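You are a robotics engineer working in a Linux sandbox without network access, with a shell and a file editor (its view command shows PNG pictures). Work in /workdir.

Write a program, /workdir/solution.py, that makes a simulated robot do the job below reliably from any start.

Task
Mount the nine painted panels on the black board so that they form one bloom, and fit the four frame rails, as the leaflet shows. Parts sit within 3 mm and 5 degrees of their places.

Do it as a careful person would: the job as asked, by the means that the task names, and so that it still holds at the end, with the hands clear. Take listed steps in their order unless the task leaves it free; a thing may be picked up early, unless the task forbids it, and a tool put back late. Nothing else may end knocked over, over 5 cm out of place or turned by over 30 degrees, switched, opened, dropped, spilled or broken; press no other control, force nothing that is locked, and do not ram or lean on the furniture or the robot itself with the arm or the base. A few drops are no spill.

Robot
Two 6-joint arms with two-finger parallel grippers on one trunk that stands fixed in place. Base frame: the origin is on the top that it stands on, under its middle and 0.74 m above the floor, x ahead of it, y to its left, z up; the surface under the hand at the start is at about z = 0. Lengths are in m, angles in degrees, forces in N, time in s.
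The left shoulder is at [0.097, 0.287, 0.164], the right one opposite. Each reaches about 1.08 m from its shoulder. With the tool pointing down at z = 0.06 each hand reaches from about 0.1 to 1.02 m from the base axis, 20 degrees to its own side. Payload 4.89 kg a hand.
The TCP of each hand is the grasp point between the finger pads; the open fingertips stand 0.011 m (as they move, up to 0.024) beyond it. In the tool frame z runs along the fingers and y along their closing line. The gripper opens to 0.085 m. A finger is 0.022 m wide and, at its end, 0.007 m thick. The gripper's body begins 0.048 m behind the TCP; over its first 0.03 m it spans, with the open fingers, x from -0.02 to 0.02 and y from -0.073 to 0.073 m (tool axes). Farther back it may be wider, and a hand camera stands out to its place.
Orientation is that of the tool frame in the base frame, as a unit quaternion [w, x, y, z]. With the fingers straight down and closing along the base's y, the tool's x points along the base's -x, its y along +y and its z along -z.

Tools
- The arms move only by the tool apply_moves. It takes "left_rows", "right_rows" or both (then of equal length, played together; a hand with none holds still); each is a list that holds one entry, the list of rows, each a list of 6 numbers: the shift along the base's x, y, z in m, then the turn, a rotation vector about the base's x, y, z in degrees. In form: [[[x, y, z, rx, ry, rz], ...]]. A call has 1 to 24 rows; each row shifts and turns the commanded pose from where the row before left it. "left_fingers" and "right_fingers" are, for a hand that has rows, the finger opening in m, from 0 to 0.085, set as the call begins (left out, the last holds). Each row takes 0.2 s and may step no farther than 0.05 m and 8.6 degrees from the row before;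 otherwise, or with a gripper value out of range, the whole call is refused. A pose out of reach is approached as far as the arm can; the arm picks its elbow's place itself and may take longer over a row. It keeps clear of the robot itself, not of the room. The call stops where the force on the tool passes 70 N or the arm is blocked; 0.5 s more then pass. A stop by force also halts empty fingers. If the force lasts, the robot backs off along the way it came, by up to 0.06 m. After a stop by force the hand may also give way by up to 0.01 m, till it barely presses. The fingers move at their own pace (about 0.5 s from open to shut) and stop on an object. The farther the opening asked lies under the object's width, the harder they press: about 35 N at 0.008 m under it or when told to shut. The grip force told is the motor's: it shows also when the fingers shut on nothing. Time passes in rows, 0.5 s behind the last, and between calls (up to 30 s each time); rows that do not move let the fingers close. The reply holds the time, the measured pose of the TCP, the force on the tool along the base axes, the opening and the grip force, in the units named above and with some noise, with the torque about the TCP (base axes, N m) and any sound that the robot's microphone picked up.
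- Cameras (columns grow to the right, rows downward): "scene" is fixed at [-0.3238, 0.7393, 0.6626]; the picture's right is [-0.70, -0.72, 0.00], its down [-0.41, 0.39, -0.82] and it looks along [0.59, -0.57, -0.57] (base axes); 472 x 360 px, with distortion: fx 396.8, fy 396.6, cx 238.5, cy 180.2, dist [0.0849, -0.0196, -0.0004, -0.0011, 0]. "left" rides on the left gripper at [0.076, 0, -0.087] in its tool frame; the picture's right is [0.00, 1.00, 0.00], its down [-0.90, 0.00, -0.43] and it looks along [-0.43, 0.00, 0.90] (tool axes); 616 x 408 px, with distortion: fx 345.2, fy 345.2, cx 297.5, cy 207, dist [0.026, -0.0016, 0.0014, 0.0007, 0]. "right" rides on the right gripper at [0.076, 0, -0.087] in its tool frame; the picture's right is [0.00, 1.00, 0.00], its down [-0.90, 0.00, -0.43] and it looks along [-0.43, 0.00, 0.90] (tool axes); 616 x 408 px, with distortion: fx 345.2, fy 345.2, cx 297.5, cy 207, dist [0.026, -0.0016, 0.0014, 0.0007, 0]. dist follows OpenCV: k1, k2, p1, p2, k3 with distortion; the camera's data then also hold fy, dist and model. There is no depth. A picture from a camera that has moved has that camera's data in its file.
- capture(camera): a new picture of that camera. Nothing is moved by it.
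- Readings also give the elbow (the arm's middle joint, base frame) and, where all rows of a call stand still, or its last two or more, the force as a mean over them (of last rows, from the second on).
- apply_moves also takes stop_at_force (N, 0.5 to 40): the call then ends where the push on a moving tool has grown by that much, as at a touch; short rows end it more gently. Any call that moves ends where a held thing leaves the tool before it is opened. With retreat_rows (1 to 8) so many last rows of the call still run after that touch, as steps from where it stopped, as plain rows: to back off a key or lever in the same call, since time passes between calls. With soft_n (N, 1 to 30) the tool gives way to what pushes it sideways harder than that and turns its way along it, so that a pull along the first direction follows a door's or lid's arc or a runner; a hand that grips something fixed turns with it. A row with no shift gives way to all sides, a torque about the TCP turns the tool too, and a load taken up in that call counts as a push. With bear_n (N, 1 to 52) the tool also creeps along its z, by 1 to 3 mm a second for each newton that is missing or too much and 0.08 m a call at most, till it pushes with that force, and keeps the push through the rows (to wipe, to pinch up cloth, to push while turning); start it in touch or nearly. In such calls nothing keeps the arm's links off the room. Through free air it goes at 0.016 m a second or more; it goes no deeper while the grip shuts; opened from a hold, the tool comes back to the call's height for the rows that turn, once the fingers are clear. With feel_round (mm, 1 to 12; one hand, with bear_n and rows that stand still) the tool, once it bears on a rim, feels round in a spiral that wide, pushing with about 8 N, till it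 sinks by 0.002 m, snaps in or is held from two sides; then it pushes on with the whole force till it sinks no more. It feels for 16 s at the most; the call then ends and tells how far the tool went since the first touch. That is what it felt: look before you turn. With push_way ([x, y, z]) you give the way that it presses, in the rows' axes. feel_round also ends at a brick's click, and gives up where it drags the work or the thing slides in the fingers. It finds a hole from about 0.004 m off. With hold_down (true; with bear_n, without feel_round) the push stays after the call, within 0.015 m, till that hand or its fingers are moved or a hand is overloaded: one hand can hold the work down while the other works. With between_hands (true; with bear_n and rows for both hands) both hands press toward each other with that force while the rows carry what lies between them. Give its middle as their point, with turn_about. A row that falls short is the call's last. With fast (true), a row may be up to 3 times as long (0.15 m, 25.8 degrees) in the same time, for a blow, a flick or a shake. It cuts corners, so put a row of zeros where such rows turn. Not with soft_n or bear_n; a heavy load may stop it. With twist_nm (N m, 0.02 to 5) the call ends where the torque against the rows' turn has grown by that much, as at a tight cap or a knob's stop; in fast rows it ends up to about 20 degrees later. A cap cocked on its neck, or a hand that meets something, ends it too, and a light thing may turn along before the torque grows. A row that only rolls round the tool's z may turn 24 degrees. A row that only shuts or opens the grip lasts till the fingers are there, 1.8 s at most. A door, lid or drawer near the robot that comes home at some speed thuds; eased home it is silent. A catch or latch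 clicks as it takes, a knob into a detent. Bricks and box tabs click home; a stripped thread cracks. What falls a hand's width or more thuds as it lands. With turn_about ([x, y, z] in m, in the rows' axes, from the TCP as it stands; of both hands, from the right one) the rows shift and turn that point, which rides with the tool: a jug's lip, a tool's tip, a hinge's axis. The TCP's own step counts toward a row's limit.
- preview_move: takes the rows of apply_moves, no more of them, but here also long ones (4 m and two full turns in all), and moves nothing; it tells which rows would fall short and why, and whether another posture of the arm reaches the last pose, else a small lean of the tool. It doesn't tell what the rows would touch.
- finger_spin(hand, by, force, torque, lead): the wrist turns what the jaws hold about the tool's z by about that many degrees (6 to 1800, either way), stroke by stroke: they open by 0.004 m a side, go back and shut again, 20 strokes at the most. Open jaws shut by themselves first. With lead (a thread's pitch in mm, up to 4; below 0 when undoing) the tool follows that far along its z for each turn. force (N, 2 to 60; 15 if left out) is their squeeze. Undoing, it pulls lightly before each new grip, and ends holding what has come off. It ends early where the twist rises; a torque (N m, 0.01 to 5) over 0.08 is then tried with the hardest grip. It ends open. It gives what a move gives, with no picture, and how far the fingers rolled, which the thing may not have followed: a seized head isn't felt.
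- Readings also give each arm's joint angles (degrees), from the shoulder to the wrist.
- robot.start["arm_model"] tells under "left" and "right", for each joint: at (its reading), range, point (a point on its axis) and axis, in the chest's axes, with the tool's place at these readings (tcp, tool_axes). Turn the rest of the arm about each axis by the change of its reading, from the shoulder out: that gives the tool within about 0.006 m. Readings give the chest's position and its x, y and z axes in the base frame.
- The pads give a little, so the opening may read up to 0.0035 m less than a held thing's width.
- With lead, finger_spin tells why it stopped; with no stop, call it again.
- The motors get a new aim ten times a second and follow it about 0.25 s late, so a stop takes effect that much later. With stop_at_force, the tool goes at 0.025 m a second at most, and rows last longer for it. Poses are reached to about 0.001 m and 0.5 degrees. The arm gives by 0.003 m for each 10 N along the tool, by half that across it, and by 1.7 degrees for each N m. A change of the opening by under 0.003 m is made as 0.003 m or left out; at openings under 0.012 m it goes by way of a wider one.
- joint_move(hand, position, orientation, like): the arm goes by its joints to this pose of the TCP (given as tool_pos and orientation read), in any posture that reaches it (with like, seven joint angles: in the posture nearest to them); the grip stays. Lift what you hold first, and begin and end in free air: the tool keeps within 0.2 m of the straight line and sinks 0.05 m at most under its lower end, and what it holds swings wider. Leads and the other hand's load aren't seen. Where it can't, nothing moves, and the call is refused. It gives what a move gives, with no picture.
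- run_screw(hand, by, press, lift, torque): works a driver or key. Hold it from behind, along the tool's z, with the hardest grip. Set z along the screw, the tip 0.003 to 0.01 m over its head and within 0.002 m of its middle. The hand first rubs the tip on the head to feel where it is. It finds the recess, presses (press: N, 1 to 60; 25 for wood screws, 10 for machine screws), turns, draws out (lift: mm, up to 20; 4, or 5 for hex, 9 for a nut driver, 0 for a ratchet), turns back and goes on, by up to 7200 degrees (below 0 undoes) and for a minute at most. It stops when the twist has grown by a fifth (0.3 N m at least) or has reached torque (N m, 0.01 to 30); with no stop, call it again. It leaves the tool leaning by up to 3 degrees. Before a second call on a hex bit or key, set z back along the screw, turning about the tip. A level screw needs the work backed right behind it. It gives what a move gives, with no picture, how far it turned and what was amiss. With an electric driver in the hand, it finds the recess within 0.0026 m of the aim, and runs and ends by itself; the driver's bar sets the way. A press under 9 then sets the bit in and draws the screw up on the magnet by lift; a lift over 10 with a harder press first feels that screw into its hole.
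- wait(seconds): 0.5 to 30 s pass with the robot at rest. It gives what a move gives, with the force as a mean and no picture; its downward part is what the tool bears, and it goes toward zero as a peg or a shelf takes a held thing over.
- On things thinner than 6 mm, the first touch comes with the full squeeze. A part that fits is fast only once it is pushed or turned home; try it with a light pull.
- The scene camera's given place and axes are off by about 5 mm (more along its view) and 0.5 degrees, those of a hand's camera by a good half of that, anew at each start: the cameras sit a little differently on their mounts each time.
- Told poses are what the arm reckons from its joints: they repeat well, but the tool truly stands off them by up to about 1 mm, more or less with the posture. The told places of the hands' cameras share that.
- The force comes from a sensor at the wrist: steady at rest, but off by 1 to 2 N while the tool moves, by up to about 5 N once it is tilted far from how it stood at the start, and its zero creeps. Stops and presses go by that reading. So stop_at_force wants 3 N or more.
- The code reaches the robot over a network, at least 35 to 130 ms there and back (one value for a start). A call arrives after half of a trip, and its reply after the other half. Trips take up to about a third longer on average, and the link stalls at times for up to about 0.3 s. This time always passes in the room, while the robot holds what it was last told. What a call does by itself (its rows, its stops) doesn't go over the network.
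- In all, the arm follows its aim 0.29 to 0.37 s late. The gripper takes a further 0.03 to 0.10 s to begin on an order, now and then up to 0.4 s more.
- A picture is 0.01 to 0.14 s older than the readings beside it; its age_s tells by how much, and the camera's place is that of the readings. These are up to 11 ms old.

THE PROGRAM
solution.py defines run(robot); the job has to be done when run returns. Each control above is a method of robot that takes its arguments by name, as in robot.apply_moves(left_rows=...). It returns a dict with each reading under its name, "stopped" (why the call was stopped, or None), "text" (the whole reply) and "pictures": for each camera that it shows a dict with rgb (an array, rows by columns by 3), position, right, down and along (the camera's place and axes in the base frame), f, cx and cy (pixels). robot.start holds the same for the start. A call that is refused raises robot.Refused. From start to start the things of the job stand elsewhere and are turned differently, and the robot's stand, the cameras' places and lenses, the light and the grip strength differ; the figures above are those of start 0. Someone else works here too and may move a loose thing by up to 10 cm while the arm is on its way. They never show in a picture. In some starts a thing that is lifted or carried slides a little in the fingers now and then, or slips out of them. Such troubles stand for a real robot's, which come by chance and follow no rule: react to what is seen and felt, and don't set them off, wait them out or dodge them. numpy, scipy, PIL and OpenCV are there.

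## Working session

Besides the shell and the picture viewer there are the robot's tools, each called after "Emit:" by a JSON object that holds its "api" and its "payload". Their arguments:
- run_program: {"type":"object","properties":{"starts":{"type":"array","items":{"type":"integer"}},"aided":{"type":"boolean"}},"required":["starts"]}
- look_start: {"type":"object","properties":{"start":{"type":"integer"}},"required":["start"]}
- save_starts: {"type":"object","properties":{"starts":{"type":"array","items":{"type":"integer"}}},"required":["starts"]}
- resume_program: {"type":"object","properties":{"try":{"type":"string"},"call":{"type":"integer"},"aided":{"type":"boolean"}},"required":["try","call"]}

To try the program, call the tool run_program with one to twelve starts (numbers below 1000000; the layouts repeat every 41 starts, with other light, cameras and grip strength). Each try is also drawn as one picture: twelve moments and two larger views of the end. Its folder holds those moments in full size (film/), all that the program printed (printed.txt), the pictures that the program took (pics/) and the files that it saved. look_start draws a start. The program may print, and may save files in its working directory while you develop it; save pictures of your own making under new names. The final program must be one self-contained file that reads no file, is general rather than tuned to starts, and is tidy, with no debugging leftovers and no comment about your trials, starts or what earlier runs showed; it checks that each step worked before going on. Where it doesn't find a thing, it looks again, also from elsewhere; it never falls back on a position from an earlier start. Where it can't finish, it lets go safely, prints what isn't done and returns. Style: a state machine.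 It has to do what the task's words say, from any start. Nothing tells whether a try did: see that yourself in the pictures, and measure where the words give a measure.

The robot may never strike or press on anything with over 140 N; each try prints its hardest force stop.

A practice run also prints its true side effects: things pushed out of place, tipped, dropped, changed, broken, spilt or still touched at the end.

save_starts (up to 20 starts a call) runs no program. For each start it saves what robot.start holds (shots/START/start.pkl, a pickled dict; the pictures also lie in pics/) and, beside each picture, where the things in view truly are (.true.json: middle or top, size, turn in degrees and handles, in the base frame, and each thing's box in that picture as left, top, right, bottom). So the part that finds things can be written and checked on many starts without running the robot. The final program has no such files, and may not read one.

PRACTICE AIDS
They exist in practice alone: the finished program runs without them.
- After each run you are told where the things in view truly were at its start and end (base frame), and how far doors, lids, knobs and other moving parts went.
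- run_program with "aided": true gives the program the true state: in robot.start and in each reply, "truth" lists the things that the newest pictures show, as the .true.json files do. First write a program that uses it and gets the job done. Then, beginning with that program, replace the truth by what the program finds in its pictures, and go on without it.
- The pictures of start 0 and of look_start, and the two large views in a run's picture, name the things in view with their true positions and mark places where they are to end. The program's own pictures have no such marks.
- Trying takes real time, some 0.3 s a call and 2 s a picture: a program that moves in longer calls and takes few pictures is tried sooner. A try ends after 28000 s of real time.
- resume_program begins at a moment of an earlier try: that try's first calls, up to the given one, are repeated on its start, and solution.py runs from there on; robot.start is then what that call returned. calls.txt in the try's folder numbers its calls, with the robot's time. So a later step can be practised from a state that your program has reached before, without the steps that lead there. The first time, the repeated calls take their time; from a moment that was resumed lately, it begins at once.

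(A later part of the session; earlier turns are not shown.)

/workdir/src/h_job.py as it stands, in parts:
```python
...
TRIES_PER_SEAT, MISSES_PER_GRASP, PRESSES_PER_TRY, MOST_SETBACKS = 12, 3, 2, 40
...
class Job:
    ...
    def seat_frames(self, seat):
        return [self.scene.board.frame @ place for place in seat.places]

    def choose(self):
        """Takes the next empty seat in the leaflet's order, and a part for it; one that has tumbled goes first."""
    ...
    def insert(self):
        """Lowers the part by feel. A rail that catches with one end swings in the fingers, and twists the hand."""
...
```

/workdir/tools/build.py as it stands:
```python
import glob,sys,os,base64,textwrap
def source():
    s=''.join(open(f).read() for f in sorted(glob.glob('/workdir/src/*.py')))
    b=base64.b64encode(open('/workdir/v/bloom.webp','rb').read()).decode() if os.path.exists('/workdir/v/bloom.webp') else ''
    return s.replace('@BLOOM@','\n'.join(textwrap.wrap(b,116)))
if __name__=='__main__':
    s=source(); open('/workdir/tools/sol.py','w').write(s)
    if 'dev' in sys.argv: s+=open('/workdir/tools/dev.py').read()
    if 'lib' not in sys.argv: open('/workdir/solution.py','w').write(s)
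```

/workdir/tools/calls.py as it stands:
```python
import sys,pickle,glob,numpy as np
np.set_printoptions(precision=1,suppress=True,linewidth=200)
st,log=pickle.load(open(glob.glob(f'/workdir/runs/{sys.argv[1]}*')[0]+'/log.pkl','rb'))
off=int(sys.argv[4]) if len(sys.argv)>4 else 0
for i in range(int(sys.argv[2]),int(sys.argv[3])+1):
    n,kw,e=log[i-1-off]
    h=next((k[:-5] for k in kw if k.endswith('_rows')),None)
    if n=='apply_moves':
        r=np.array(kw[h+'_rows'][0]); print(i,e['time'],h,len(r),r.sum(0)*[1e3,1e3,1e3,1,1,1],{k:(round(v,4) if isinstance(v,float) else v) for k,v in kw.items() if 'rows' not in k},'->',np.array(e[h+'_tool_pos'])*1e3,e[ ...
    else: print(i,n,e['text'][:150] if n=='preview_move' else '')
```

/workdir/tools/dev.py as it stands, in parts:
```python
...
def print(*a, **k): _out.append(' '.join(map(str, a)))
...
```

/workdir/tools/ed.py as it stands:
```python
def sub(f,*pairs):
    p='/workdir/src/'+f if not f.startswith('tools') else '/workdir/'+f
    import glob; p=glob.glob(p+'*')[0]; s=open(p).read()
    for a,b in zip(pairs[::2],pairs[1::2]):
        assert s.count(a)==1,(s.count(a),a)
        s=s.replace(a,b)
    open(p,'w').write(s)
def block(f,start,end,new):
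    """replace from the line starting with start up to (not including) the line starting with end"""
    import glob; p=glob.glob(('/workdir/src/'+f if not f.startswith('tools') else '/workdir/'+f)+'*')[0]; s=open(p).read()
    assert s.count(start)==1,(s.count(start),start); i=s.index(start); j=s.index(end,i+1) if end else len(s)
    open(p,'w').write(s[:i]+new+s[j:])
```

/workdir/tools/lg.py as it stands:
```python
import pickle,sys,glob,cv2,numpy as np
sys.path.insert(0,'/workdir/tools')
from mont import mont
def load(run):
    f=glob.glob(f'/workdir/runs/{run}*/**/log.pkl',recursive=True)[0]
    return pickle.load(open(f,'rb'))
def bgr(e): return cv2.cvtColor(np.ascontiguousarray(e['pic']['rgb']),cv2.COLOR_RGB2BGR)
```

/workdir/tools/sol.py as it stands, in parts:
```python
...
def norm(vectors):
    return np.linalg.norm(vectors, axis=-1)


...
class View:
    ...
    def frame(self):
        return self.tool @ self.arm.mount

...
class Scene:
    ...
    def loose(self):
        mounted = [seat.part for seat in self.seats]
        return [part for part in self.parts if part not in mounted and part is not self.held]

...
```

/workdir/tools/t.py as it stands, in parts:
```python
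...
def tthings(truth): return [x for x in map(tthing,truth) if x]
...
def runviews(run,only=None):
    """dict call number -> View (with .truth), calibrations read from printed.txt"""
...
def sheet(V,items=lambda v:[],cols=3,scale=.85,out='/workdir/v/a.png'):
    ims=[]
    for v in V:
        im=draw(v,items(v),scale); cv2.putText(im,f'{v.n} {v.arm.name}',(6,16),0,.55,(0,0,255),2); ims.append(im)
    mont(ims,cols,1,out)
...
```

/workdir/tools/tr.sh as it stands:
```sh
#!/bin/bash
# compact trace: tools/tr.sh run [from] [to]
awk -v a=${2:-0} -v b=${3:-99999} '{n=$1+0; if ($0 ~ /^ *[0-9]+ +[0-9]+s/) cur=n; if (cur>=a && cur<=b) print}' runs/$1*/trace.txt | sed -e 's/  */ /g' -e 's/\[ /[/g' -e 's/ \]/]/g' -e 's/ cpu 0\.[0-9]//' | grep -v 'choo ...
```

```bash
cd /workdir && python3 tools/calls.py 022_start423 366 378 | cut -c1-330; tools/tr.sh 022_start423 340 500; cat > tools/x.py <<'E'
from t import *
V=runviews('022_start423',range(366,385))
sheet(list(V.values()),lambda v:tthings(v.truth),cols=2,scale=1.2)
for v in V.values(): print(v.n,[(t['name'][:5],t['centre'],t['yaw']) for t in v.truth if 'rail' in t['name']])
E
python3 tools/x.py
```

```text
366 preview_move every row is in reach
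367 573.9 right 22 [  17.5 -495.9  236.2    0.2    0.4   57.5] {} -> [ 348.1 -445.   379.8] [-0.003, 0.279, 0.96, -0.002] F [-0.7, -0.2, -0.6] T [0.03, -0.08, 0.01] w 0.0851 0.0  []
368 preview_move every row is in reach
369 preview_move every row is in reach
370 preview_move every row is in reach
371 579.7 left 24 [ -78.5 -593.2 -273.4   -0.1   -0.5  -30.8] {'left_fingers': 0.04} -> [ 270.5 -146.3  106.7] [0.001, -0.016, 1.0, -0.001] F [0.4, -0.4, 0.3] T [0.03, 0.07, 0.04] w 0.0395 0.1  []
372 580.6 left 1 [0. 0. 0. 0. 0. 0.] {'left_fingers': 0.04} -> [ 270.5 -146.4  106.9] [0.001, -0.016, 1.0, -0.001] F [0.4, -0.5, 0.3] T [0.05, 0.09, 0.03] w 0.0395 0.0  []
373 wait 
374 capture 
375 585.2 left 5 [ -0.4  -0.2 -49.2   0.1   0.1  -0.5] {'left_fingers': 0.04} -> [ 270.4 -146.5   57.4] [0.0, -0.012, 1.0, 0.0] F [0.2, -0.4, 1.0] T [0.03, 0.06, 0.04] w 0.0395 0.1  []
376 587.2 left 5 [ -0.3  -0.1 -25.7   0.   -0.   -0. ] {'stop_at_force': 7} -> [ 270.4 -146.9   37.9] [0.0, -0.012, 1.0, -0.001] F [-0.8, 0.9, 2.2] T [-0.14, 0.06, -0.02] w 0.0395 0.1 stopped in row 5 (left hand): the force on the tool changed by as much as was asked; the c []
377 588.9 left 5 [ 0.   0.  67.1  0.   0.   0. ] {} -> [ 270.4 -146.7  104.5] [0.0, -0.012, 1.0, 0.001] F [-0.1, -0.1, -0.2] T [0.0, 0.02, 0.01] w 0.0395 0.1  []
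378 preview_move every row is in reach
 340 515s grasp>lift w 0.0179 F [-0.1 0. -0.1]
 346 523s align>insert B [0. 0.5] 0.18 slid [-0.2 -0.1 0.] [0.1 -0.3 -0.2] rel 0.0055 err [-0.7 0.3 -0.7] 0.5 tilt 0.2/0
 350 525s insert>work_in dz 20.2 calls 1 F [-0.3 -0.6 -1.1]
 351 552s work_in>check_entry dz -1.3 calls 3 F [-0.6 3.2 4.4]
 354 553s check_entry>release slid [-0.4 0.6 -0.4] [0.2 0.6 -0.7] rel 0.0055 | off [-0.7 -1.2 -0.3] [0.6 -0.4 -0.3] max 2.2 0.6 err [-0.4 0.7 -0.3] -0.1 tilt 0.7/1
 361 566s cpu 2.1 verify>choose right short rail err [-0.2 -0. -0.3] -0.0 tilt 0.2/0 | off [-0.6 0.1 -0.3] [0. 0.4 -179.8] max 0.8 -0.2
 365 566s plan>approach left short rail at [0.314 -0.146 0.011] w 0.018 tilt 0 cost 1.4 open 0.040 out 0.000 rel 0.0055 SEAT
 365 582s cpu 1.9 approach>grasp err [0.1 0.5 -0.3] 0.4 tilt 0.0/0
grasp: the fingers met something on the way down to short rail
 376 587s recover>let_go 
 376 589s let_go>choose 
 377 589s choose>seek left short rail try 1
 377 594s cpu 1.7 seek>choose missing 
 381 594s plan>approach left short rail at [0.314 -0.146 0.011] w 0.018 tilt 10 cost 2.1 open 0.040 out 0.000 rel 0.003 SEAT
 381 600s approach>grasp err [-0.2 0.4 -0.4] 0.4 tilt 0.0/0
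 387 606s grasp>lift w 0.0179 F [0.6 -0.2 1.1]
 393 616s align>insert B [0.7 0.2] -0.45 slid [-0.4 0.6 0.3] [-0.2 -0.3 -0.1] rel 0.003 err [0.5 0.2 -1.] 0.4 tilt 0.4/1
 397 619s insert>check_entry dz 2.8 calls 1 F [0.3 -0.1 0.4]
 398 620s check_entry>release slid [-0. 0.1 -0.6] [-0.1 -0.2 -0.1] rel 0.003 | off [0.1 0.5 3.3] [-0. -0.3 -0.1] max 0.6 3.9 err [0.4 -0.2 -0.7] -0.5 tilt 0.3/0
 405 633s verify>choose left short rail err [-0.1 -0.1 -0.5] -0.3 tilt 0.3/0 | off [0.1 0.4 -0.5] [-0.3 -0.2 0.1] max 0.7 -0.1
 409 633s plan>approach left long rail at [0.317 -0.099 0.011] w 0.018 tilt 0 cost 1.4 open 0.040 out 0.000 rel 0.0055 SEAT
 409 640s approach>grasp err [-0.4 0.5 -0.3] -0.0 tilt 0.0/0
 415 646s grasp>lift w 0.0179 F [0.1 0.3 0.8]
 421 657s align>insert B [0.4 0.7] -0.54 slid [-0.4 -0.1 1.1] [-0. -0.3 0.] rel 0.0055 err [-0.3 -0.2 -1.] -0.1 tilt 0.4/1
 425 659s insert>check_entry dz 5.4 calls 1 F [-0.2 -0.4 0.1]
 426 660s check_entry>release slid [-0.1 -0.2 -0.8] [-0.1 -0.2 0.1] rel 0.0055 | off [0.1 -0.3 6.1] [0.1 -0. 0.1] max 0.4 6.2 err [-0.7 0.4 -0.9] 0.6 tilt 0.1/1
 431 671s verify>choose near long rail err [0.3 0.7 -0.7] 0.6 tilt 1.4/0 | off [0. 0.3 -0.7] [-2.2 0.1 179.9] max 0.6 -0.3
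 435 671s plan>approach left long rail at [0.157 -0.208 0.011] w 0.018 tilt 0 cost 1.4 open 0.040 out 0.000 rel 0.0055 SEAT
 435 687s approach>grasp err [-0. 0.5 -0.2] 0.2 tilt 0.0/0
 445 692s grasp>lift w 0.0179 F [0. -0.2 0.4]
 STOP 451 stopped in row 5 (left hand): the held thing left the tool; the commanded pose is now the measured one
carry: the left arm did not get through: stopped in row 5 (left hand): the held thing left the tool; the commanded pose is now the measured one
 451 696s recover>let_go 
 451 697s let_go>choose 
 452 697s choose>seek far long rail try 1
 452 701s cpu 2.8 seek>choose missing 
 456 701s plan>approach right long rail at [0.171 -0.18 0.01] w 0.018 tilt 0 cost 2.2 open 0.040 out 0.000 rel 0.0 SEAT
 456 718s approach>grasp err [-0.4 0.4 0.1] 0.3 tilt 0.0/0
 465 724s grasp>lift w 0.0179 F [0.4 -0.7 -0.7]
 471 734s align>insert B [0.3 0.6] -0.28 slid [0. -0.1 -0.6] [-0.1 -0.3 -0.1] rel 0.0 err [-0.3 0.8 0.3] 0.2 tilt 0.5/0
 475 737s insert>work_in dz 10.2 calls 1 F [-0.3 -1.5 0.5]
 476 746s work_in>check_entry dz -0.1 calls 3 F [1.3 1.2 0.4]
 479 748s check_entry>release slid [-0.3 0.1 0.5] [-0. -0.6 -0.1] rel 0.0 | off [-1.3 -0.5 -0.7] [0.6 -0.9 0.] max 1.6 0.6 err [-0.2 0.3 -0.7] -0.2 tilt 1.1/1
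 484 758s verify>choose far long rail err [0.1 0.2 -0.3] -0.3 tilt 0.5/0 | off [-0.5 -0.5 -0.3] [-0.1 -0.5 -0.] max 0.8 -0.1
 488 758s choose>inspect far long rail try 2
 488 764s cpu 4.1 inspect>finish 
 492 764s finish>None 
All panels and rails are seated.
374 [('short', [0.331, 0.026, 0.02], 0.0), ('long ', [0.318, -0.099, 0.011], -2.0), ('short', [0.314, -0.146, 0.011], 1.0), ('long ', [0.157, -0.209, 0.011], -167.0)]
381 [('short', [0.331, 0.026, 0.02], 0.0), ('long ', [0.318, -0.099, 0.011], -2.0), ('short', [0.314, -0.146, 0.011], 1.0), ('long ', [0.157, -0.208, 0.011], -168.0)]
```

View /workdir/v/a.png

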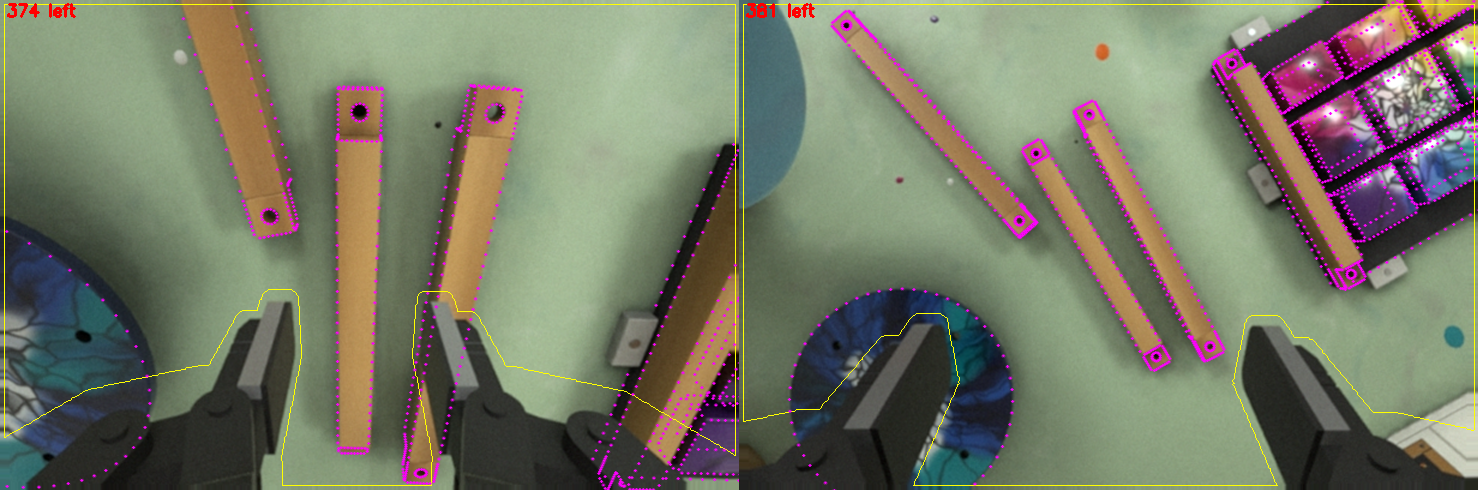

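```bash
cd /workdir && grep -E "missing [a-z]" runs/022_start*/trace.txt | grep -v "find_board\|calibrate" | sed -e 's/  */ /g' | cut -c1-170; tools/tr.sh 022_start423 0 80
```

```text
runs/022_start412/trace.txt: 84 241s cpu15.4 survey>choose missing panel 5,panel 9,long rail
runs/022_start412/trace.txt: 186 344s cpu 2.5 seek>choose missing panel 5,panel 9,long rail
runs/022_start412/trace.txt: 214 406s cpu 8.2 seek>choose missing panel 5,long rail
runs/022_start412/trace.txt: 354 622s cpu 7.3 seek>choose missing long rail
runs/022_start423/trace.txt: 67 142s cpu 7.1 survey>choose missing long rail
runs/022_start423/trace.txt: 171 276s cpu 0.8 seek>choose missing long rail
runs/022_start424/trace.txt: 66 147s cpu 9.7 survey>choose missing long rail
runs/022_start424/trace.txt: 227 377s cpu 1.2 seek>choose missing long rail
runs/022_start426/trace.txt: 74 168s cpu 7.9 survey>choose missing panel 2
runs/022_start428/trace.txt: 76 183s cpu12.6 survey>choose missing panel 6,short rail
 2 24s cpu11.3 find_board>calibrate missing clock face,panel 9,long rail leaflet [array([2.2, 0.8])]
 14 110s cpu20.3 calibrate>survey missing clock face,long rail
 left [-0.116 -2.866 2.523] [0.022 0.026 -0.26] [331.799 130.102 0.] [-0. 0. 0.035]
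 right [0.451 -2.105 -4.296] [-0.234 0.293 -0.244] [331.73 130.449 0.] [-0. 0. 0.076]
 67 142s cpu 7.1 survey>choose missing long rail
```

```bash
cd /workdir && cat > /tmp/e.py <<'E'
import sys; sys.path.insert(0,'/workdir/tools')
from ed import *
block('h_', "    def choose(self):", "        if self.part.missing:\n            return self.seek", '''    def choose(self):
        """Takes the next empty seat in the leaflet's order, and a part for it; one that has tumbled goes first."""
        empty = [seat for seat in self.scene.seats if seat.part is None]
        if not empty:
            return self.inspect
        pairs = [(seat, part) for seat in empty for part in self.scene.loose() if part.model is seat.model]
        unseen = [(seat, part) for seat, part in pairs if part.frame is None and seat.tries == 0]
        due = [(seat, part) for seat, part in pairs if seat.step == empty[0].step and seat.tries < TRIES_PER_SEAT]
        if not due or self.setbacks > MOST_SETBACKS:
            return self.finish

        def urgency(pair):
            seat, part = pair
            distance = 9 if part.frame is None else norm(part.frame[:3, 3] - self.seat_frames(seat)[0][:3, 3])
            return seat.tries // 3, not part.tumbled, seat.rank, distance

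        self.seat, self.part = unseen[0] if unseen else min(due, key=urgency)   # what is unseen may lie in the way
''')
E
python3 /tmp/e.py && sed -n '/def choose/,/def plan/p' src/h_job.py && python3 tools/build.py dev && python3 tools/fake.py 2
```

```text
    def choose(self):
        """Takes the next empty seat in the leaflet's order, and a part for it; one that has tumbled goes first."""
        empty = [seat for seat in self.scene.seats if seat.part is None]
        if not empty:
            return self.inspect
        pairs = [(seat, part) for seat in empty for part in self.scene.loose() if part.model is seat.model]
        unseen = [(seat, part) for seat, part in pairs if part.frame is None and seat.tries == 0]
        due = [(seat, part) for seat, part in pairs if seat.step == empty[0].step and seat.tries < TRIES_PER_SEAT]
        if not due or self.setbacks > MOST_SETBACKS:
            return self.finish

        def urgency(pair):
            seat, part = pair
            distance = 9 if part.frame is None else norm(part.frame[:3, 3] - self.seat_frames(seat)[0][:3, 3])
            return seat.tries // 3, not part.tumbled, seat.rank, distance

        self.seat, self.part = unseen[0] if unseen else min(due, key=urgency)   # what is unseen may lie in the way
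        if self.part.missing:
            return self.seek
        self.seat.tries += 1
        beside, _ = seat_error(self.part.model, self.part.frame, self.seat_frames(self.seat))
        return self.verify if beside < 0.004 and self.presses < PRESSES_PER_TRY else self.plan

    def plan(self):
2 [ 0.332 -0.07 ] 10s rows 1541 R1 L7 L9 L3 L6 L4t20 L8 L2t50o18 L5t10 Rs Rst10 Rl Rlo6 []
```

Emit:
{"api": "run_program", "payload": {"starts": [429,430,432,433,434,435,436,437,438,440,441,444], "aided": true}}

```text
start 429: the program ran to its end; ended at 808 s after 484 calls; force stops 0; side effects: none; picture: runs/023_start429/film.png
truly, at the start (base frame, m): painted panel middle [0.133, -0.131, 0.009], turned 26.0 degrees; painted panel middle [0.505, 0.24, 0.009], turned 69.0 degrees; painted panel middle [0.071, 0.215, 0.009], turned 176.0 degrees; painted panel middle [0.494, 0.03, 0.009], turned -171.0 degrees; painted panel middle [0.352, 0.186, 0.009], turned -85.0 degrees; painted panel middle [0.311, 0.404, 0.009], turned 143.0 degrees; painted panel middle [0.506, 0.107, 0.009], turned -40.0 degrees; painted panel middle [0.126, 0.002, 0.009], turned 9.0 degrees; painted panel middle [0.184, 0.251, 0.009], turned 64.0 degrees; short frame rail middle [0.245, -0.259, 0.011], turned -7.0 degrees; long frame rail middle [0.277, -0.312, 0.011], turned -1.0 degrees; short frame rail middle [0.305, -0.384, 0.011], turned 6.0 degrees; long frame rail middle [0.289, -0.444, 0.011], turned -2.0 degrees; framing leaflet middle [0.634, -0.15, 0.133], turned -91.0 degrees; poured clock face middle [0.337, -0.53, 0.034], turned -70.0 degrees; clock leaflet middle [0.646, -0.75, 0.133], turned -90.0 degrees
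truly, at the end (base frame, m): painted panel middle [0.387, -0.005, 0.018], turned -91.0 degrees; painted panel middle [0.387, -0.065, 0.018], turned -90.0 degrees; painted panel middle [0.388, -0.13, 0.018], turned -90.0 degrees; painted panel middle [0.326, -0.005, 0.018], turned -90.0 degrees; painted panel middle [0.327, -0.065, 0.018], turned -89.0 degrees; painted panel middle [0.327, -0.13, 0.018], turned -90.0 degrees; painted panel middle [0.271, -0.005, 0.018], turned -90.0 degrees; painted panel middle [0.271, -0.066, 0.018], turned -89.0 degrees; painted panel middle [0.271, -0.13, 0.018], turned -90.0 degrees; short frame rail middle [0.332, -0.175, 0.02], turned 0.0 degrees; long frame rail middle [0.234, -0.07, 0.02], turned 90.0 degrees; short frame rail middle [0.331, 0.035, 0.02], turned 0.0 degrees; long frame rail middle [0.43, -0.069, 0.02], turned -90.0 degrees; back board middle [0.332, -0.07, 0.016], turned -90.0 degrees; framing leaflet middle [0.634, -0.15, 0.133], turned -91.0 degrees
484 calls 808.0 s; misses 0 presses 0 | All panels and rails are seated.

start 430: the program ran to its end; ended at 818 s after 478 calls; force stops 0; side effects: none; picture: runs/023_start430/film.png
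truly, at the start (base frame, m): painted panel middle [0.461, 0.293, 0.009], turned -100.0 degrees; painted panel middle [0.182, 0.24, 0.009], turned -15.0 degrees; painted panel middle [0.481, -0.003, 0.009], turned -104.0 degrees; painted panel middle [0.324, 0.27, 0.009], turned -79.0 degrees; painted panel middle [0.123, -0.033, 0.009], turned -116.0 degrees; painted panel middle [0.208, 0.395, 0.009], turned 137.0 degrees; painted panel middle [0.379, 0.187, 0.009], turned 118.0 degrees; painted panel middle [0.34, 0.404, 0.009], turned -119.0 degrees; painted panel middle [0.182, 0.106, 0.009], turned -85.0 degrees; short frame rail middle [0.347, -0.235, 0.011], turned 176.0 degrees; long frame rail middle [0.304, -0.29, 0.011], turned 2.0 degrees; short frame rail middle [0.268, -0.33, 0.011], turned -1.0 degrees; long frame rail middle [0.355, -0.384, 0.011], turned 0.0 degrees; framing leaflet middle [0.65, -0.106, 0.133], turned -90.0 degrees; back board middle [0.332, -0.07, 0.016], turned -90.0 degrees; poured clock face middle [0.337, -0.53, 0.034], turned -70.0 degrees
truly, at the end (base frame, m): painted panel middle [0.387, -0.004, 0.018], turned -90.0 degrees; painted panel middle [0.387, -0.064, 0.018], turned -90.0 degrees; painted panel middle [0.387, -0.129, 0.018], turned -90.0 degrees; painted panel middle [0.326, -0.005, 0.018], turned -90.0 degrees; painted panel middle [0.326, -0.064, 0.018], turned -90.0 degrees; painted panel middle [0.326, -0.129, 0.018], turned -90.0 degrees; painted panel middle [0.271, -0.004, 0.018], turned -89.0 degrees; painted panel middle [0.271, -0.064, 0.018], turned -90.0 degrees; painted panel middle [0.271, -0.129, 0.018], turned -89.0 degrees; short frame rail middle [0.331, -0.175, 0.02], turned -180.0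 degrees; long frame rail middle [0.233, -0.07, 0.02], turned 90.0 degrees; short frame rail middle [0.331, 0.036, 0.02], turned 0.0 degrees; long frame rail middle [0.43, -0.069, 0.02], turned -90.0 degrees; back board middle [0.331, -0.069, 0.016], turned -90.0 degrees; framing leaflet middle [0.65, -0.106, 0.133], turned -90.0 degrees
478 calls 817.9 s; misses 1 presses 0 | grasp: the fingers did not close on panel 9 / All panels and rails are seated.

start 432: the program ran to its end; ended at 681 s after 434 calls; force stops 0; side effects: none; picture: runs/023_start432/film.png
truly, at the start (base frame, m): painted panel middle [0.346, 0.246, 0.009], turned 134.0 degrees; painted panel middle [0.454, 0.368, 0.009], turned 171.0 degrees; painted panel middle [0.183, 0.334, 0.009], turned -156.0 degrees; painted panel middle [0.486, 0.149, 0.009], turned -139.0 degrees; painted panel middle [0.26, 0.209, 0.009], turned 24.0 degrees; painted panel middle [0.309, 0.358, 0.009], turned -130.0 degrees; painted panel middle [0.44, 0.283, 0.009], turned 74.0 degrees; painted panel middle [0.166, 0.236, 0.009], turned -41.0 degrees; short frame rail middle [0.39, -0.141, 0.011], turned 4.0 degrees; long frame rail middle [0.326, -0.19, 0.011], turned 2.0 degrees; short frame rail middle [0.335, -0.235, 0.011], turned -1.0 degrees; long frame rail middle [0.332, -0.295, 0.011], turned 0.0 degrees; framing leaflet middle [0.655, -0.016, 0.133], turned -95.0 degrees; poured clock face middle [0.337, -0.43, 0.034], turned -70.0 degrees
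truly, at the end (base frame, m): painted panel middle [0.387, 0.095, 0.018], turned -92.0 degrees; painted panel middle [0.387, 0.034, 0.018], turned -90.0 degrees; painted panel middle [0.387, -0.03, 0.018], turned -90.0 degrees; painted panel middle [0.326, 0.094, 0.018], turned -90.0 degrees; painted panel middle [0.327, 0.035, 0.018], turned -90.0 degrees; painted panel middle [0.327, -0.03, 0.018], turned -90.0 degrees; painted panel middle [0.271, 0.094, 0.018], turned -90.0 degrees; painted panel middle [0.271, 0.034, 0.018], turned -90.0 degrees; painted panel middle [0.271, -0.031, 0.018], turned -90.0 degrees; short frame rail middle [0.332, -0.076, 0.02], turned 0.0 degrees; long frame rail middle [0.233, 0.029, 0.02], turned 90.0 degrees; short frame rail middle [0.331, 0.135, 0.02], turned 0.0 degrees; long frame rail middle [0.43, 0.029, 0.02], turned -90.0 degrees; back board middle [0.332, 0.03, 0.016], turned -90.0 degrees; framing leaflet middle [0.655, -0.016, 0.133], turned -95.0 degrees
434 calls 680.9 s; misses 0 presses 0 | carry: the left arm did not get through: stopped in row 16 (left hand): the held thing lef / All panels and rails are seated.

start 433: the program ran to its end; ended at 660 s after 426 calls; force stops 0; side effects: none; picture: runs/023_start433/film.png
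truly, at the start (base frame, m): painted panel middle [0.433, 0.376, 0.009], turned 129.0 degrees; painted panel middle [0.247, 0.357, 0.009], turned -36.0 degrees; painted panel middle [0.428, 0.216, 0.009], turned 177.0 degrees; painted panel middle [0.373, 0.285, 0.009], turned 126.0 degrees; painted panel middle [0.404, 0.111, 0.009], turned -28.0 degrees; painted panel middle [0.154, -0.049, 0.009], turned -173.0 degrees; painted panel middle [0.326, 0.21, 0.009], turned 43.0 degrees; painted panel middle [0.156, 0.137, 0.009], turned -86.0 degrees; painted panel middle [0.282, 0.138, 0.009], turned -32.0 degrees; short frame rail middle [0.372, -0.241, 0.011], turned 7.0 degrees; long frame rail middle [0.384, -0.305, 0.011], turned 3.0 degrees; short frame rail middle [0.332, -0.346, 0.011], turned 0.0 degrees; long frame rail middle [0.454, -0.385, 0.011], turned 180.0 degrees; framing leaflet middle [0.633, -0.034, 0.133], turned -93.0 degrees; back board middle [0.332, -0.07, 0.016], turned -90.0 degrees; poured clock face middle [0.337, -0.53, 0.034], turned -70.0 degrees
truly, at the end (base frame, m): painted panel middle [0.388, -0.006, 0.018], turned -90.0 degrees; painted panel middle [0.388, -0.066, 0.018], turned -90.0 degrees; painted panel middle [0.388, -0.131, 0.018], turned -90.0 degrees; painted panel middle [0.328, -0.006, 0.018], turned -90.0 degrees; painted panel middle [0.328, -0.066, 0.018], turned -90.0 degrees; painted panel middle [0.327, -0.131, 0.018], turned -90.0 degrees; painted panel middle [0.272, -0.006, 0.018], turned -88.0 degrees; painted panel middle [0.272, -0.066, 0.018], turned -90.0 degrees; painted panel middle [0.272, -0.131, 0.018], turned -90.0 degrees; short frame rail middle [0.333, -0.176, 0.02], turned 0.0 degrees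; long frame rail middle [0.431, -0.071, 0.02], turned 90.0 degrees; short frame rail middle [0.333, 0.035, 0.02], turned 0.0 degrees; long frame rail middle [0.234, -0.071, 0.02], turned 90.0 degrees; framing leaflet middle [0.633, -0.034, 0.133], turned -93.0 degrees; back board middle [0.333, -0.071, 0.016], turned -90.0 degrees
426 calls 659.5 s; misses 0 presses 0 | All panels and rails are seated.

start 434: the program ran to its end; ended at 862 s after 473 calls; force stops 0; side effects: none; picture: runs/023_start434/film.png
truly, at the start (base frame, m): painted panel middle [0.139, -0.021, 0.009], turned -73.0 degrees; painted panel middle [0.419, 0.204, 0.009], turned 179.0 degrees; painted panel middle [0.524, 0.2, 0.009], turned -49.0 degrees; painted panel middle [0.428, 0.103, 0.009], turned -116.0 degrees; painted panel middle [0.366, 0.304, 0.009], turned 43.0 degrees; painted panel middle [0.095, 0.202, 0.009], turned 78.0 degrees; painted panel middle [0.208, 0.138, 0.009], turned 56.0 degrees; painted panel middle [0.599, 0.3, 0.009], turned 144.0 degrees; painted panel middle [0.352, 0.135, 0.009], turned 54.0 degrees; short frame rail middle [0.339, -0.45, 0.011], turned -177.0 degrees; long frame rail middle [0.304, -0.287, 0.011], turned 11.0 degrees; short frame rail middle [0.308, -0.354, 0.011], turned 1.0 degrees; long frame rail middle [0.332, -0.395, 0.011], turned 0.0 degrees; framing leaflet middle [0.589, -0.064, 0.133], turned -87.0 degrees; back board middle [0.332, -0.07, 0.016], turned -90.0 degrees; clock leaflet middle [0.646, -0.75, 0.133], turned -90.0 degrees
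truly, at the end (base frame, m): painted panel middle [0.387, -0.005, 0.018], turned -92.0 degrees; painted panel middle [0.386, -0.065, 0.018], turned -90.0 degrees; painted panel middle [0.386, -0.13, 0.018], turned -90.0 degrees; painted panel middle [0.327, -0.005, 0.018], turned -90.0 degrees; painted panel middle [0.326, -0.065, 0.018], turned -90.0 degrees; painted panel middle [0.326, -0.13, 0.018], turned -90.0 degrees; painted panel middle [0.271, -0.005, 0.018], turned -90.0 degrees; painted panel middle [0.271, -0.065, 0.018], turned -90.0 degrees; painted panel middle [0.271, -0.13, 0.018], turned -90.0 degrees; short frame rail middle [0.331, 0.035, 0.02], turned 180.0 degrees; long frame rail middle [0.233, -0.07, 0.02], turned 90.0 degrees; short frame rail middle [0.331, -0.176, 0.02], turned 0.0 degrees; long frame rail middle [0.43, -0.071, 0.02], turned -90.0 degrees; back board middle [0.331, -0.07, 0.016], turned -90.0 degrees; framing leaflet middle [0.59, -0.067, 0.133], turned -87.0 degrees
473 calls 861.5 s; misses 1 presses 0 | grasp: the fingers did not close on panel 3 / All panels and rails are seated.

start 435: the program ran to its end; ended at 668 s after 434 calls; force stops 0; side effects: none; picture: runs/023_start435/film.png
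truly, at the start (base frame, m): painted panel middle [0.387, 0.221, 0.009], turned -164.0 degrees; painted panel middle [0.315, 0.388, 0.009], turned -25.0 degrees; painted panel middle [0.425, 0.451, 0.009], turned -48.0 degrees; painted panel middle [0.562, 0.33, 0.009], turned 177.0 degrees; painted panel middle [0.197, 0.447, 0.009], turned 7.0 degrees; painted panel middle [0.292, 0.287, 0.009], turned 21.0 degrees; painted panel middle [0.16, 0.126, 0.009], turned -106.0 degrees; painted panel middle [0.472, 0.189, 0.009], turned -3.0 degrees; painted panel middle [0.463, 0.298, 0.009], turned 62.0 degrees; short frame rail middle [0.238, -0.158, 0.011], turned 179.0 degrees; long frame rail middle [0.361, -0.202, 0.011], turned -5.0 degrees; short frame rail middle [0.333, -0.249, 0.011], turned 1.0 degrees; long frame rail middle [0.363, -0.289, 0.011], turned -2.0 degrees; framing leaflet middle [0.634, 0.028, 0.133], turned -92.0 degrees; back board middle [0.332, 0.03, 0.016], turned -90.0 degrees; poured clock face middle [0.337, -0.43, 0.034], turned -70.0 degrees
truly, at the end (base frame, m): painted panel middle [0.388, 0.094, 0.018], turned -91.0 degrees; painted panel middle [0.388, 0.035, 0.018], turned -89.0 degrees; painted panel middle [0.388, -0.03, 0.018], turned -90.0 degrees; painted panel middle [0.328, 0.094, 0.018], turned -90.0 degrees; painted panel middle [0.328, 0.035, 0.018], turned -90.0 degrees; painted panel middle [0.328, -0.03, 0.018], turned -90.0 degrees; painted panel middle [0.272, 0.094, 0.018], turned -90.0 degrees; painted panel middle [0.272, 0.034, 0.018], turned -90.0 degrees; painted panel middle [0.272, -0.031, 0.018], turned -91.0 degrees; short frame rail middle [0.333, -0.076, 0.02], turned -180.0 degrees; long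 frame rail middle [0.431, 0.029, 0.02], turned -90.0 degrees; short frame rail middle [0.332, 0.135, 0.02], turned 0.0 degrees; long frame rail middle [0.234, 0.028, 0.02], turned 90.0 degrees; back board middle [0.333, 0.029, 0.016], turned -90.0 degrees; framing leaflet middle [0.634, 0.028, 0.133], turned -92.0 degrees
434 calls 668.3 s; misses 0 presses 0 | All panels and rails are seated.

start 436: the program ran to its end; ended at 995 s after 674 calls; force stops 0; side effects: none; picture: runs/023_start436/film.png
truly, at the start (base frame, m): painted panel middle [0.54, 0.292, 0.009], turned 102.0 degrees; painted panel middle [0.209, 0.434, 0.009], turned -45.0 degrees; painted panel middle [0.321, 0.266, 0.009], turned 146.0 degrees; painted panel middle [0.434, 0.213, 0.009], turned 42.0 degrees; painted panel middle [0.214, 0.318, 0.009], turned 167.0 degrees; painted panel middle [0.123, 0.145, 0.009], turned -108.0 degrees; painted panel middle [0.211, 0.245, 0.009], turned 36.0 degrees; painted panel middle [0.583, 0.397, 0.009], turned -58.0 degrees; painted panel middle [0.453, 0.329, 0.009], turned -84.0 degrees; short frame rail middle [0.28, -0.132, 0.011], turned -1.0 degrees; long frame rail middle [0.36, -0.197, 0.011], turned 0.0 degrees; short frame rail middle [0.236, -0.251, 0.011], turned -5.0 degrees; long frame rail middle [0.332, -0.295, 0.011], turned 0.0 degrees; framing leaflet middle [0.637, -0.064, 0.133], turned -83.0 degrees; back board middle [0.332, 0.03, 0.016], turned -90.0 degrees; poured clock face middle [0.337, -0.43, 0.034], turned -70.0 degrees
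truly, at the end (base frame, m): painted panel middle [0.387, 0.094, 0.018], turned -90.0 degrees; painted panel middle [0.388, 0.034, 0.018], turned -90.0 degrees; painted panel middle [0.387, -0.031, 0.018], turned -90.0 degrees; painted panel middle [0.327, 0.094, 0.018], turned -90.0 degrees; painted panel middle [0.327, 0.034, 0.018], turned -90.0 degrees; painted panel middle [0.326, -0.03, 0.018], turned -90.0 degrees; painted panel middle [0.238, 0.203, 0.019], turned 44.0 degrees; painted panel middle [0.272, 0.035, 0.018], turned -90.0 degrees; painted panel middle [0.271, -0.031, 0.018], turned -90.0 degrees; short frame rail middle [0.28, -0.132, 0.011], turned -1.0 degrees; long frame rail middle [0.36, -0.197, 0.011], turned 0.0 degrees; short frame rail middle [0.236, -0.251, 0.011], turned -5.0 degrees; long frame rail middle [0.332, -0.295, 0.011], turned 0.0 degrees; poured clock face middle [0.337, -0.43, 0.034], turned -70.0 degrees; drying puck middle [0.337, -0.43, 0.015], turned -90.0 degrees; clock case middle [0.357, -0.65, 0.021], turned -90.0 degrees
674 calls 995.3 s; misses 0 presses 0 | carry: the left arm did not get through: stopped in row 6 (left hand): the held thing left / seek: panel 7 is nowhere to be seen / grasp: the fingers did not close on panel 1 / seek: panel 7 is nowhere to be seen / seek: panel 7 is nowhere to be seen / seek: panel 7 is nowhere to be seen / Not done: panel 7, left short rail, right short rail, far long rail, near long rail

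start 437: the program ran to its end; ended at 725 s after 440 calls; force stops 0; side effects: none; picture: runs/023_start437/film.png
truly, at the start (base frame, m): painted panel middle [0.491, -0.057, 0.009], turned 22.0 degrees; painted panel middle [0.416, 0.324, 0.009], turned 63.0 degrees; painted panel middle [0.313, 0.305, 0.009], turned 147.0 degrees; painted panel middle [0.142, 0.291, 0.009], turned 55.0 degrees; painted panel middle [0.254, 0.209, 0.009], turned 34.0 degrees; painted panel middle [0.614, 0.348, 0.009], turned -76.0 degrees; painted panel middle [0.566, 0.257, 0.009], turned -169.0 degrees; painted panel middle [0.433, 0.166, 0.009], turned -171.0 degrees; painted panel middle [0.411, 0.239, 0.009], turned 42.0 degrees; short frame rail middle [0.382, -0.199, 0.011], turned 4.0 degrees; long frame rail middle [0.267, -0.253, 0.011], turned 2.0 degrees; short frame rail middle [0.342, -0.297, 0.011], turned 1.0 degrees; long frame rail middle [0.318, -0.342, 0.011], turned 2.0 degrees; framing leaflet middle [0.68, -0.012, 0.133], turned -90.0 degrees; poured clock face middle [0.337, -0.48, 0.034], turned -70.0 degrees; back board middle [0.332, -0.02, 0.016], turned -90.0 degrees
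truly, at the end (base frame, m): painted panel middle [0.386, 0.045, 0.018], turned -91.0 degrees; painted panel middle [0.387, -0.015, 0.018], turned -90.0 degrees; painted panel middle [0.387, -0.079, 0.018], turned -90.0 degrees; painted panel middle [0.327, 0.045, 0.018], turned -90.0 degrees; painted panel middle [0.327, -0.015, 0.018], turned -90.0 degrees; painted panel middle [0.327, -0.08, 0.018], turned -90.0 degrees; painted panel middle [0.271, 0.045, 0.018], turned -90.0 degrees; painted panel middle [0.271, -0.015, 0.018], turned -90.0 degrees; painted panel middle [0.271, -0.08, 0.018], turned -90.0 degrees; short frame rail middle [0.331, -0.125, 0.02], turned 0.0 degrees; long frame rail middle [0.233, -0.019, 0.02], turned 90.0 degrees; short frame rail middle [0.331, 0.085, 0.02], turned 0.0 degrees; long frame rail middle [0.43, -0.02, 0.02], turned -90.0 degrees; back board middle [0.331, -0.02, 0.016], turned -90.0 degrees; framing leaflet middle [0.68, -0.012, 0.133], turned -90.0 degrees
440 calls 725.0 s; misses 0 presses 0 | All panels and rails are seated.

start 438: the program ran to its end; ended at 696 s after 469 calls; force stops 0; side effects: none; picture: runs/023_start438/film.png
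truly, at the start (base frame, m): painted panel middle [0.357, 0.205, 0.009], turned 7.0 degrees; painted panel middle [0.446, 0.191, 0.009], turned 148.0 degrees; painted panel middle [0.405, 0.107, 0.009], turned 124.0 degrees; painted panel middle [0.415, 0.379, 0.009], turned 20.0 degrees; painted panel middle [0.588, 0.242, 0.009], turned -45.0 degrees; painted panel middle [0.279, 0.279, 0.009], turned 72.0 degrees; painted panel middle [0.478, 0.056, 0.009], turned 125.0 degrees; painted panel middle [0.217, 0.171, 0.009], turned -30.0 degrees; painted panel middle [0.204, 0.377, 0.009], turned 82.0 degrees; short frame rail middle [0.357, -0.246, 0.011], turned -5.0 degrees; long frame rail middle [0.325, -0.298, 0.011], turned -4.0 degrees; short frame rail middle [0.308, -0.352, 0.011], turned 179.0 degrees; long frame rail middle [0.314, -0.432, 0.011], turned -176.0 degrees; framing leaflet middle [0.662, -0.046, 0.133], turned -93.0 degrees; back board middle [0.332, -0.07, 0.016], turned -90.0 degrees
truly, at the end (base frame, m): painted panel middle [0.387, -0.005, 0.018], turned -90.0 degrees; painted panel middle [0.387, -0.065, 0.018], turned -90.0 degrees; painted panel middle [0.387, -0.13, 0.018], turned -90.0 degrees; painted panel middle [0.327, -0.005, 0.018], turned -90.0 degrees; painted panel middle [0.326, -0.065, 0.018], turned -90.0 degrees; painted panel middle [0.326, -0.13, 0.018], turned -90.0 degrees; painted panel middle [0.271, -0.005, 0.018], turned -90.0 degrees; painted panel middle [0.271, -0.065, 0.018], turned -90.0 degrees; painted panel middle [0.271, -0.13, 0.018], turned -90.0 degrees; short frame rail middle [0.331, -0.175, 0.02], turned 0.0 degrees; long frame rail middle [0.233, -0.07, 0.02], turned -90.0 degrees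; short frame rail middle [0.332, 0.035, 0.02], turned 180.0 degrees; long frame rail middle [0.429, -0.07, 0.02], turned -90.0 degrees; back board middle [0.331, -0.07, 0.016], turned -90.0 degrees; framing leaflet middle [0.662, -0.046, 0.133], turned -93.0 degrees
469 calls 695.5 s; misses 0 presses 0 | grasp: the fingers did not close on panel 6 / All panels and rails are seated.

start 440: the program ran to its end; ended at 1500 s after 811 calls; force stops 0; side effects: none; picture: runs/023_start440/film.png
truly, at the start (base frame, m): painted panel middle [0.137, 0.134, 0.009], turned -17.0 degrees; painted panel middle [0.372, 0.367, 0.009], turned -93.0 degrees; painted panel middle [0.202, 0.101, 0.009], turned -176.0 degrees; painted panel middle [0.205, 0.298, 0.009], turned -44.0 degrees; painted panel middle [0.56, 0.178, 0.009], turned 62.0 degrees; painted panel middle [0.083, 0.227, 0.009], turned -76.0 degrees; painted panel middle [0.154, -0.064, 0.009], turned -69.0 degrees; painted panel middle [0.412, 0.087, 0.009], turned -14.0 degrees; painted panel middle [0.37, 0.214, 0.009], turned 121.0 degrees; short frame rail middle [0.267, -0.239, 0.011], turned -11.0 degrees; long frame rail middle [0.289, -0.299, 0.011], turned 178.0 degrees; short frame rail middle [0.311, -0.351, 0.011], turned -8.0 degrees; long frame rail middle [0.483, -0.431, 0.011], turned 12.0 degrees; framing leaflet middle [0.65, -0.108, 0.133], turned -93.0 degrees; poured clock face middle [0.337, -0.53, 0.034], turned -70.0 degrees; back board middle [0.332, -0.07, 0.016], turned -90.0 degrees
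truly, at the end (base frame, m): painted panel middle [0.387, -0.004, 0.018], turned -91.0 degrees; painted panel middle [0.386, -0.064, 0.018], turned -90.0 degrees; painted panel middle [0.387, -0.13, 0.018], turned -90.0 degrees; painted panel middle [0.327, -0.004, 0.018], turned -90.0 degrees; painted panel middle [0.326, -0.064, 0.018], turned -90.0 degrees; painted panel middle [0.326, -0.129, 0.018], turned -90.0 degrees; painted panel middle [0.271, -0.005, 0.018], turned -88.0 degrees; painted panel middle [0.271, -0.064, 0.018], turned -90.0 degrees; painted panel middle [0.27, -0.129, 0.018], turned -90.0 degrees; short frame rail middle [0.331, 0.036, 0.02], turned 0.0 degrees; long frame rail middle [0.43, -0.07, 0.02], turned 90.0 degrees; short frame rail middle [0.331, -0.175, 0.02], turned 0.0 degrees; long frame rail middle [0.233, -0.07, 0.02], turned -90.0 degrees; back board middle [0.331, -0.069, 0.016], turned -90.0 degrees; poured clock face middle [0.334, -0.535, 0.034], turned -70.0 degrees; framing leaflet middle [0.65, -0.108, 0.133], turned -93.0 degrees
811 calls 1499.6 s; misses 2 presses 0 | seek: long rail is nowhere to be seen / seek: long rail is nowhere to be seen / check_entry: short rail won't go in / All panels and rails are seated.

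start 441: the program ran to its end; ended at 700 s after 443 calls; force stops 0; side effects: none; picture: runs/023_start441/film.png
truly, at the start (base frame, m): painted panel middle [0.502, -0.055, 0.009], turned 41.0 degrees; painted panel middle [0.223, 0.094, 0.009], turned 152.0 degrees; painted panel middle [0.291, 0.294, 0.009], turned 37.0 degrees; painted panel middle [0.123, 0.146, 0.009], turned 126.0 degrees; painted panel middle [0.125, 0.03, 0.009], turned 55.0 degrees; painted panel middle [0.345, 0.394, 0.009], turned 158.0 degrees; painted panel middle [0.177, -0.063, 0.009], turned -157.0 degrees; painted panel middle [0.054, 0.248, 0.009], turned 142.0 degrees; painted panel middle [0.512, 0.247, 0.009], turned -83.0 degrees; short frame rail middle [0.411, -0.227, 0.011], turned 4.0 degrees; long frame rail middle [0.321, -0.291, 0.011], turned -2.0 degrees; short frame rail middle [0.332, -0.331, 0.011], turned 0.0 degrees; long frame rail middle [0.324, -0.389, 0.011], turned -2.0 degrees; framing leaflet middle [0.657, -0.079, 0.133], turned -86.0 degrees; clock leaflet middle [0.646, -0.75, 0.133], turned -90.0 degrees; poured clock face middle [0.337, -0.53, 0.034], turned -70.0 degrees
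truly, at the end (base frame, m): painted panel middle [0.386, -0.005, 0.018], turned -89.0 degrees; painted panel middle [0.387, -0.065, 0.018], turned -90.0 degrees; painted panel middle [0.388, -0.13, 0.018], turned -90.0 degrees; painted panel middle [0.326, -0.006, 0.018], turned -89.0 degrees; painted panel middle [0.327, -0.065, 0.018], turned -89.0 degrees; painted panel middle [0.327, -0.13, 0.018], turned -90.0 degrees; painted panel middle [0.271, -0.006, 0.018], turned -90.0 degrees; painted panel middle [0.272, -0.066, 0.018], turned -90.0 degrees; painted panel middle [0.272, -0.131, 0.018], turned -90.0 degrees; short frame rail middle [0.333, -0.175, 0.02], turned 0.0 degrees; long frame rail middle [0.234, -0.071, 0.02], turned 91.0 degrees; short frame rail middle [0.331, 0.035, 0.02], turned 1.0 degrees; long frame rail middle [0.431, -0.069, 0.02], turned -89.0 degrees; back board middle [0.332, -0.071, 0.016], turned -89.0 degrees; framing leaflet middle [0.657, -0.079, 0.133], turned -86.0 degrees
443 calls 699.8 s; misses 0 presses 0 | All panels and rails are seated.

start 444: the program ran to its end; ended at 785 s after 478 calls; force stops 0; side effects: none; picture: runs/023_start444/film.png
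truly, at the start (base frame, m): painted panel middle [0.193, 0.241, 0.009], turned 78.0 degrees; painted panel middle [0.255, 0.406, 0.009], turned 52.0 degrees; painted panel middle [0.48, 0.152, 0.009], turned 163.0 degrees; painted panel middle [0.066, 0.182, 0.009], turned 81.0 degrees; painted panel middle [0.378, 0.175, 0.009], turned 172.0 degrees; painted panel middle [0.293, 0.206, 0.009], turned -164.0 degrees; painted panel middle [0.172, 0.318, 0.009], turned -104.0 degrees; painted panel middle [0.317, 0.291, 0.009], turned 153.0 degrees; painted panel middle [0.181, 0.12, 0.009], turned 170.0 degrees; short frame rail middle [0.142, -0.197, 0.011], turned -5.0 degrees; long frame rail middle [0.345, -0.249, 0.011], turned 3.0 degrees; short frame rail middle [0.332, -0.296, 0.011], turned 0.0 degrees; long frame rail middle [0.349, -0.335, 0.011], turned 3.0 degrees; framing leaflet middle [0.665, -0.094, 0.133], turned -87.0 degrees; back board middle [0.332, -0.02, 0.016], turned -90.0 degrees
truly, at the end (base frame, m): painted panel middle [0.387, 0.045, 0.018], turned -90.0 degrees; painted panel middle [0.388, -0.016, 0.018], turned -90.0 degrees; painted panel middle [0.388, -0.081, 0.018], turned -90.0 degrees; painted panel middle [0.327, 0.044, 0.018], turned -90.0 degrees; painted panel middle [0.327, -0.016, 0.018], turned -89.0 degrees; painted panel middle [0.327, -0.08, 0.018], turned -90.0 degrees; painted panel middle [0.272, 0.044, 0.018], turned -90.0 degrees; painted panel middle [0.272, -0.016, 0.018], turned -89.0 degrees; painted panel middle [0.272, -0.081, 0.018], turned -90.0 degrees; short frame rail middle [0.332, 0.085, 0.02], turned 0.0 degrees; long frame rail middle [0.43, -0.02, 0.02], turned 90.0 degrees; short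 frame rail middle [0.333, -0.126, 0.02], turned 0.0 degrees; long frame rail middle [0.234, -0.022, 0.02], turned 90.0 degrees; back board middle [0.332, -0.021, 0.016], turned -90.0 degrees; framing leaflet middle [0.665, -0.094, 0.133], turned -87.0 degrees
478 calls 785.0 s; misses 0 presses 0 | carry: the right arm did not get through: stopped in row 16 (right hand): the held thing l / All panels and rails are seated.
```

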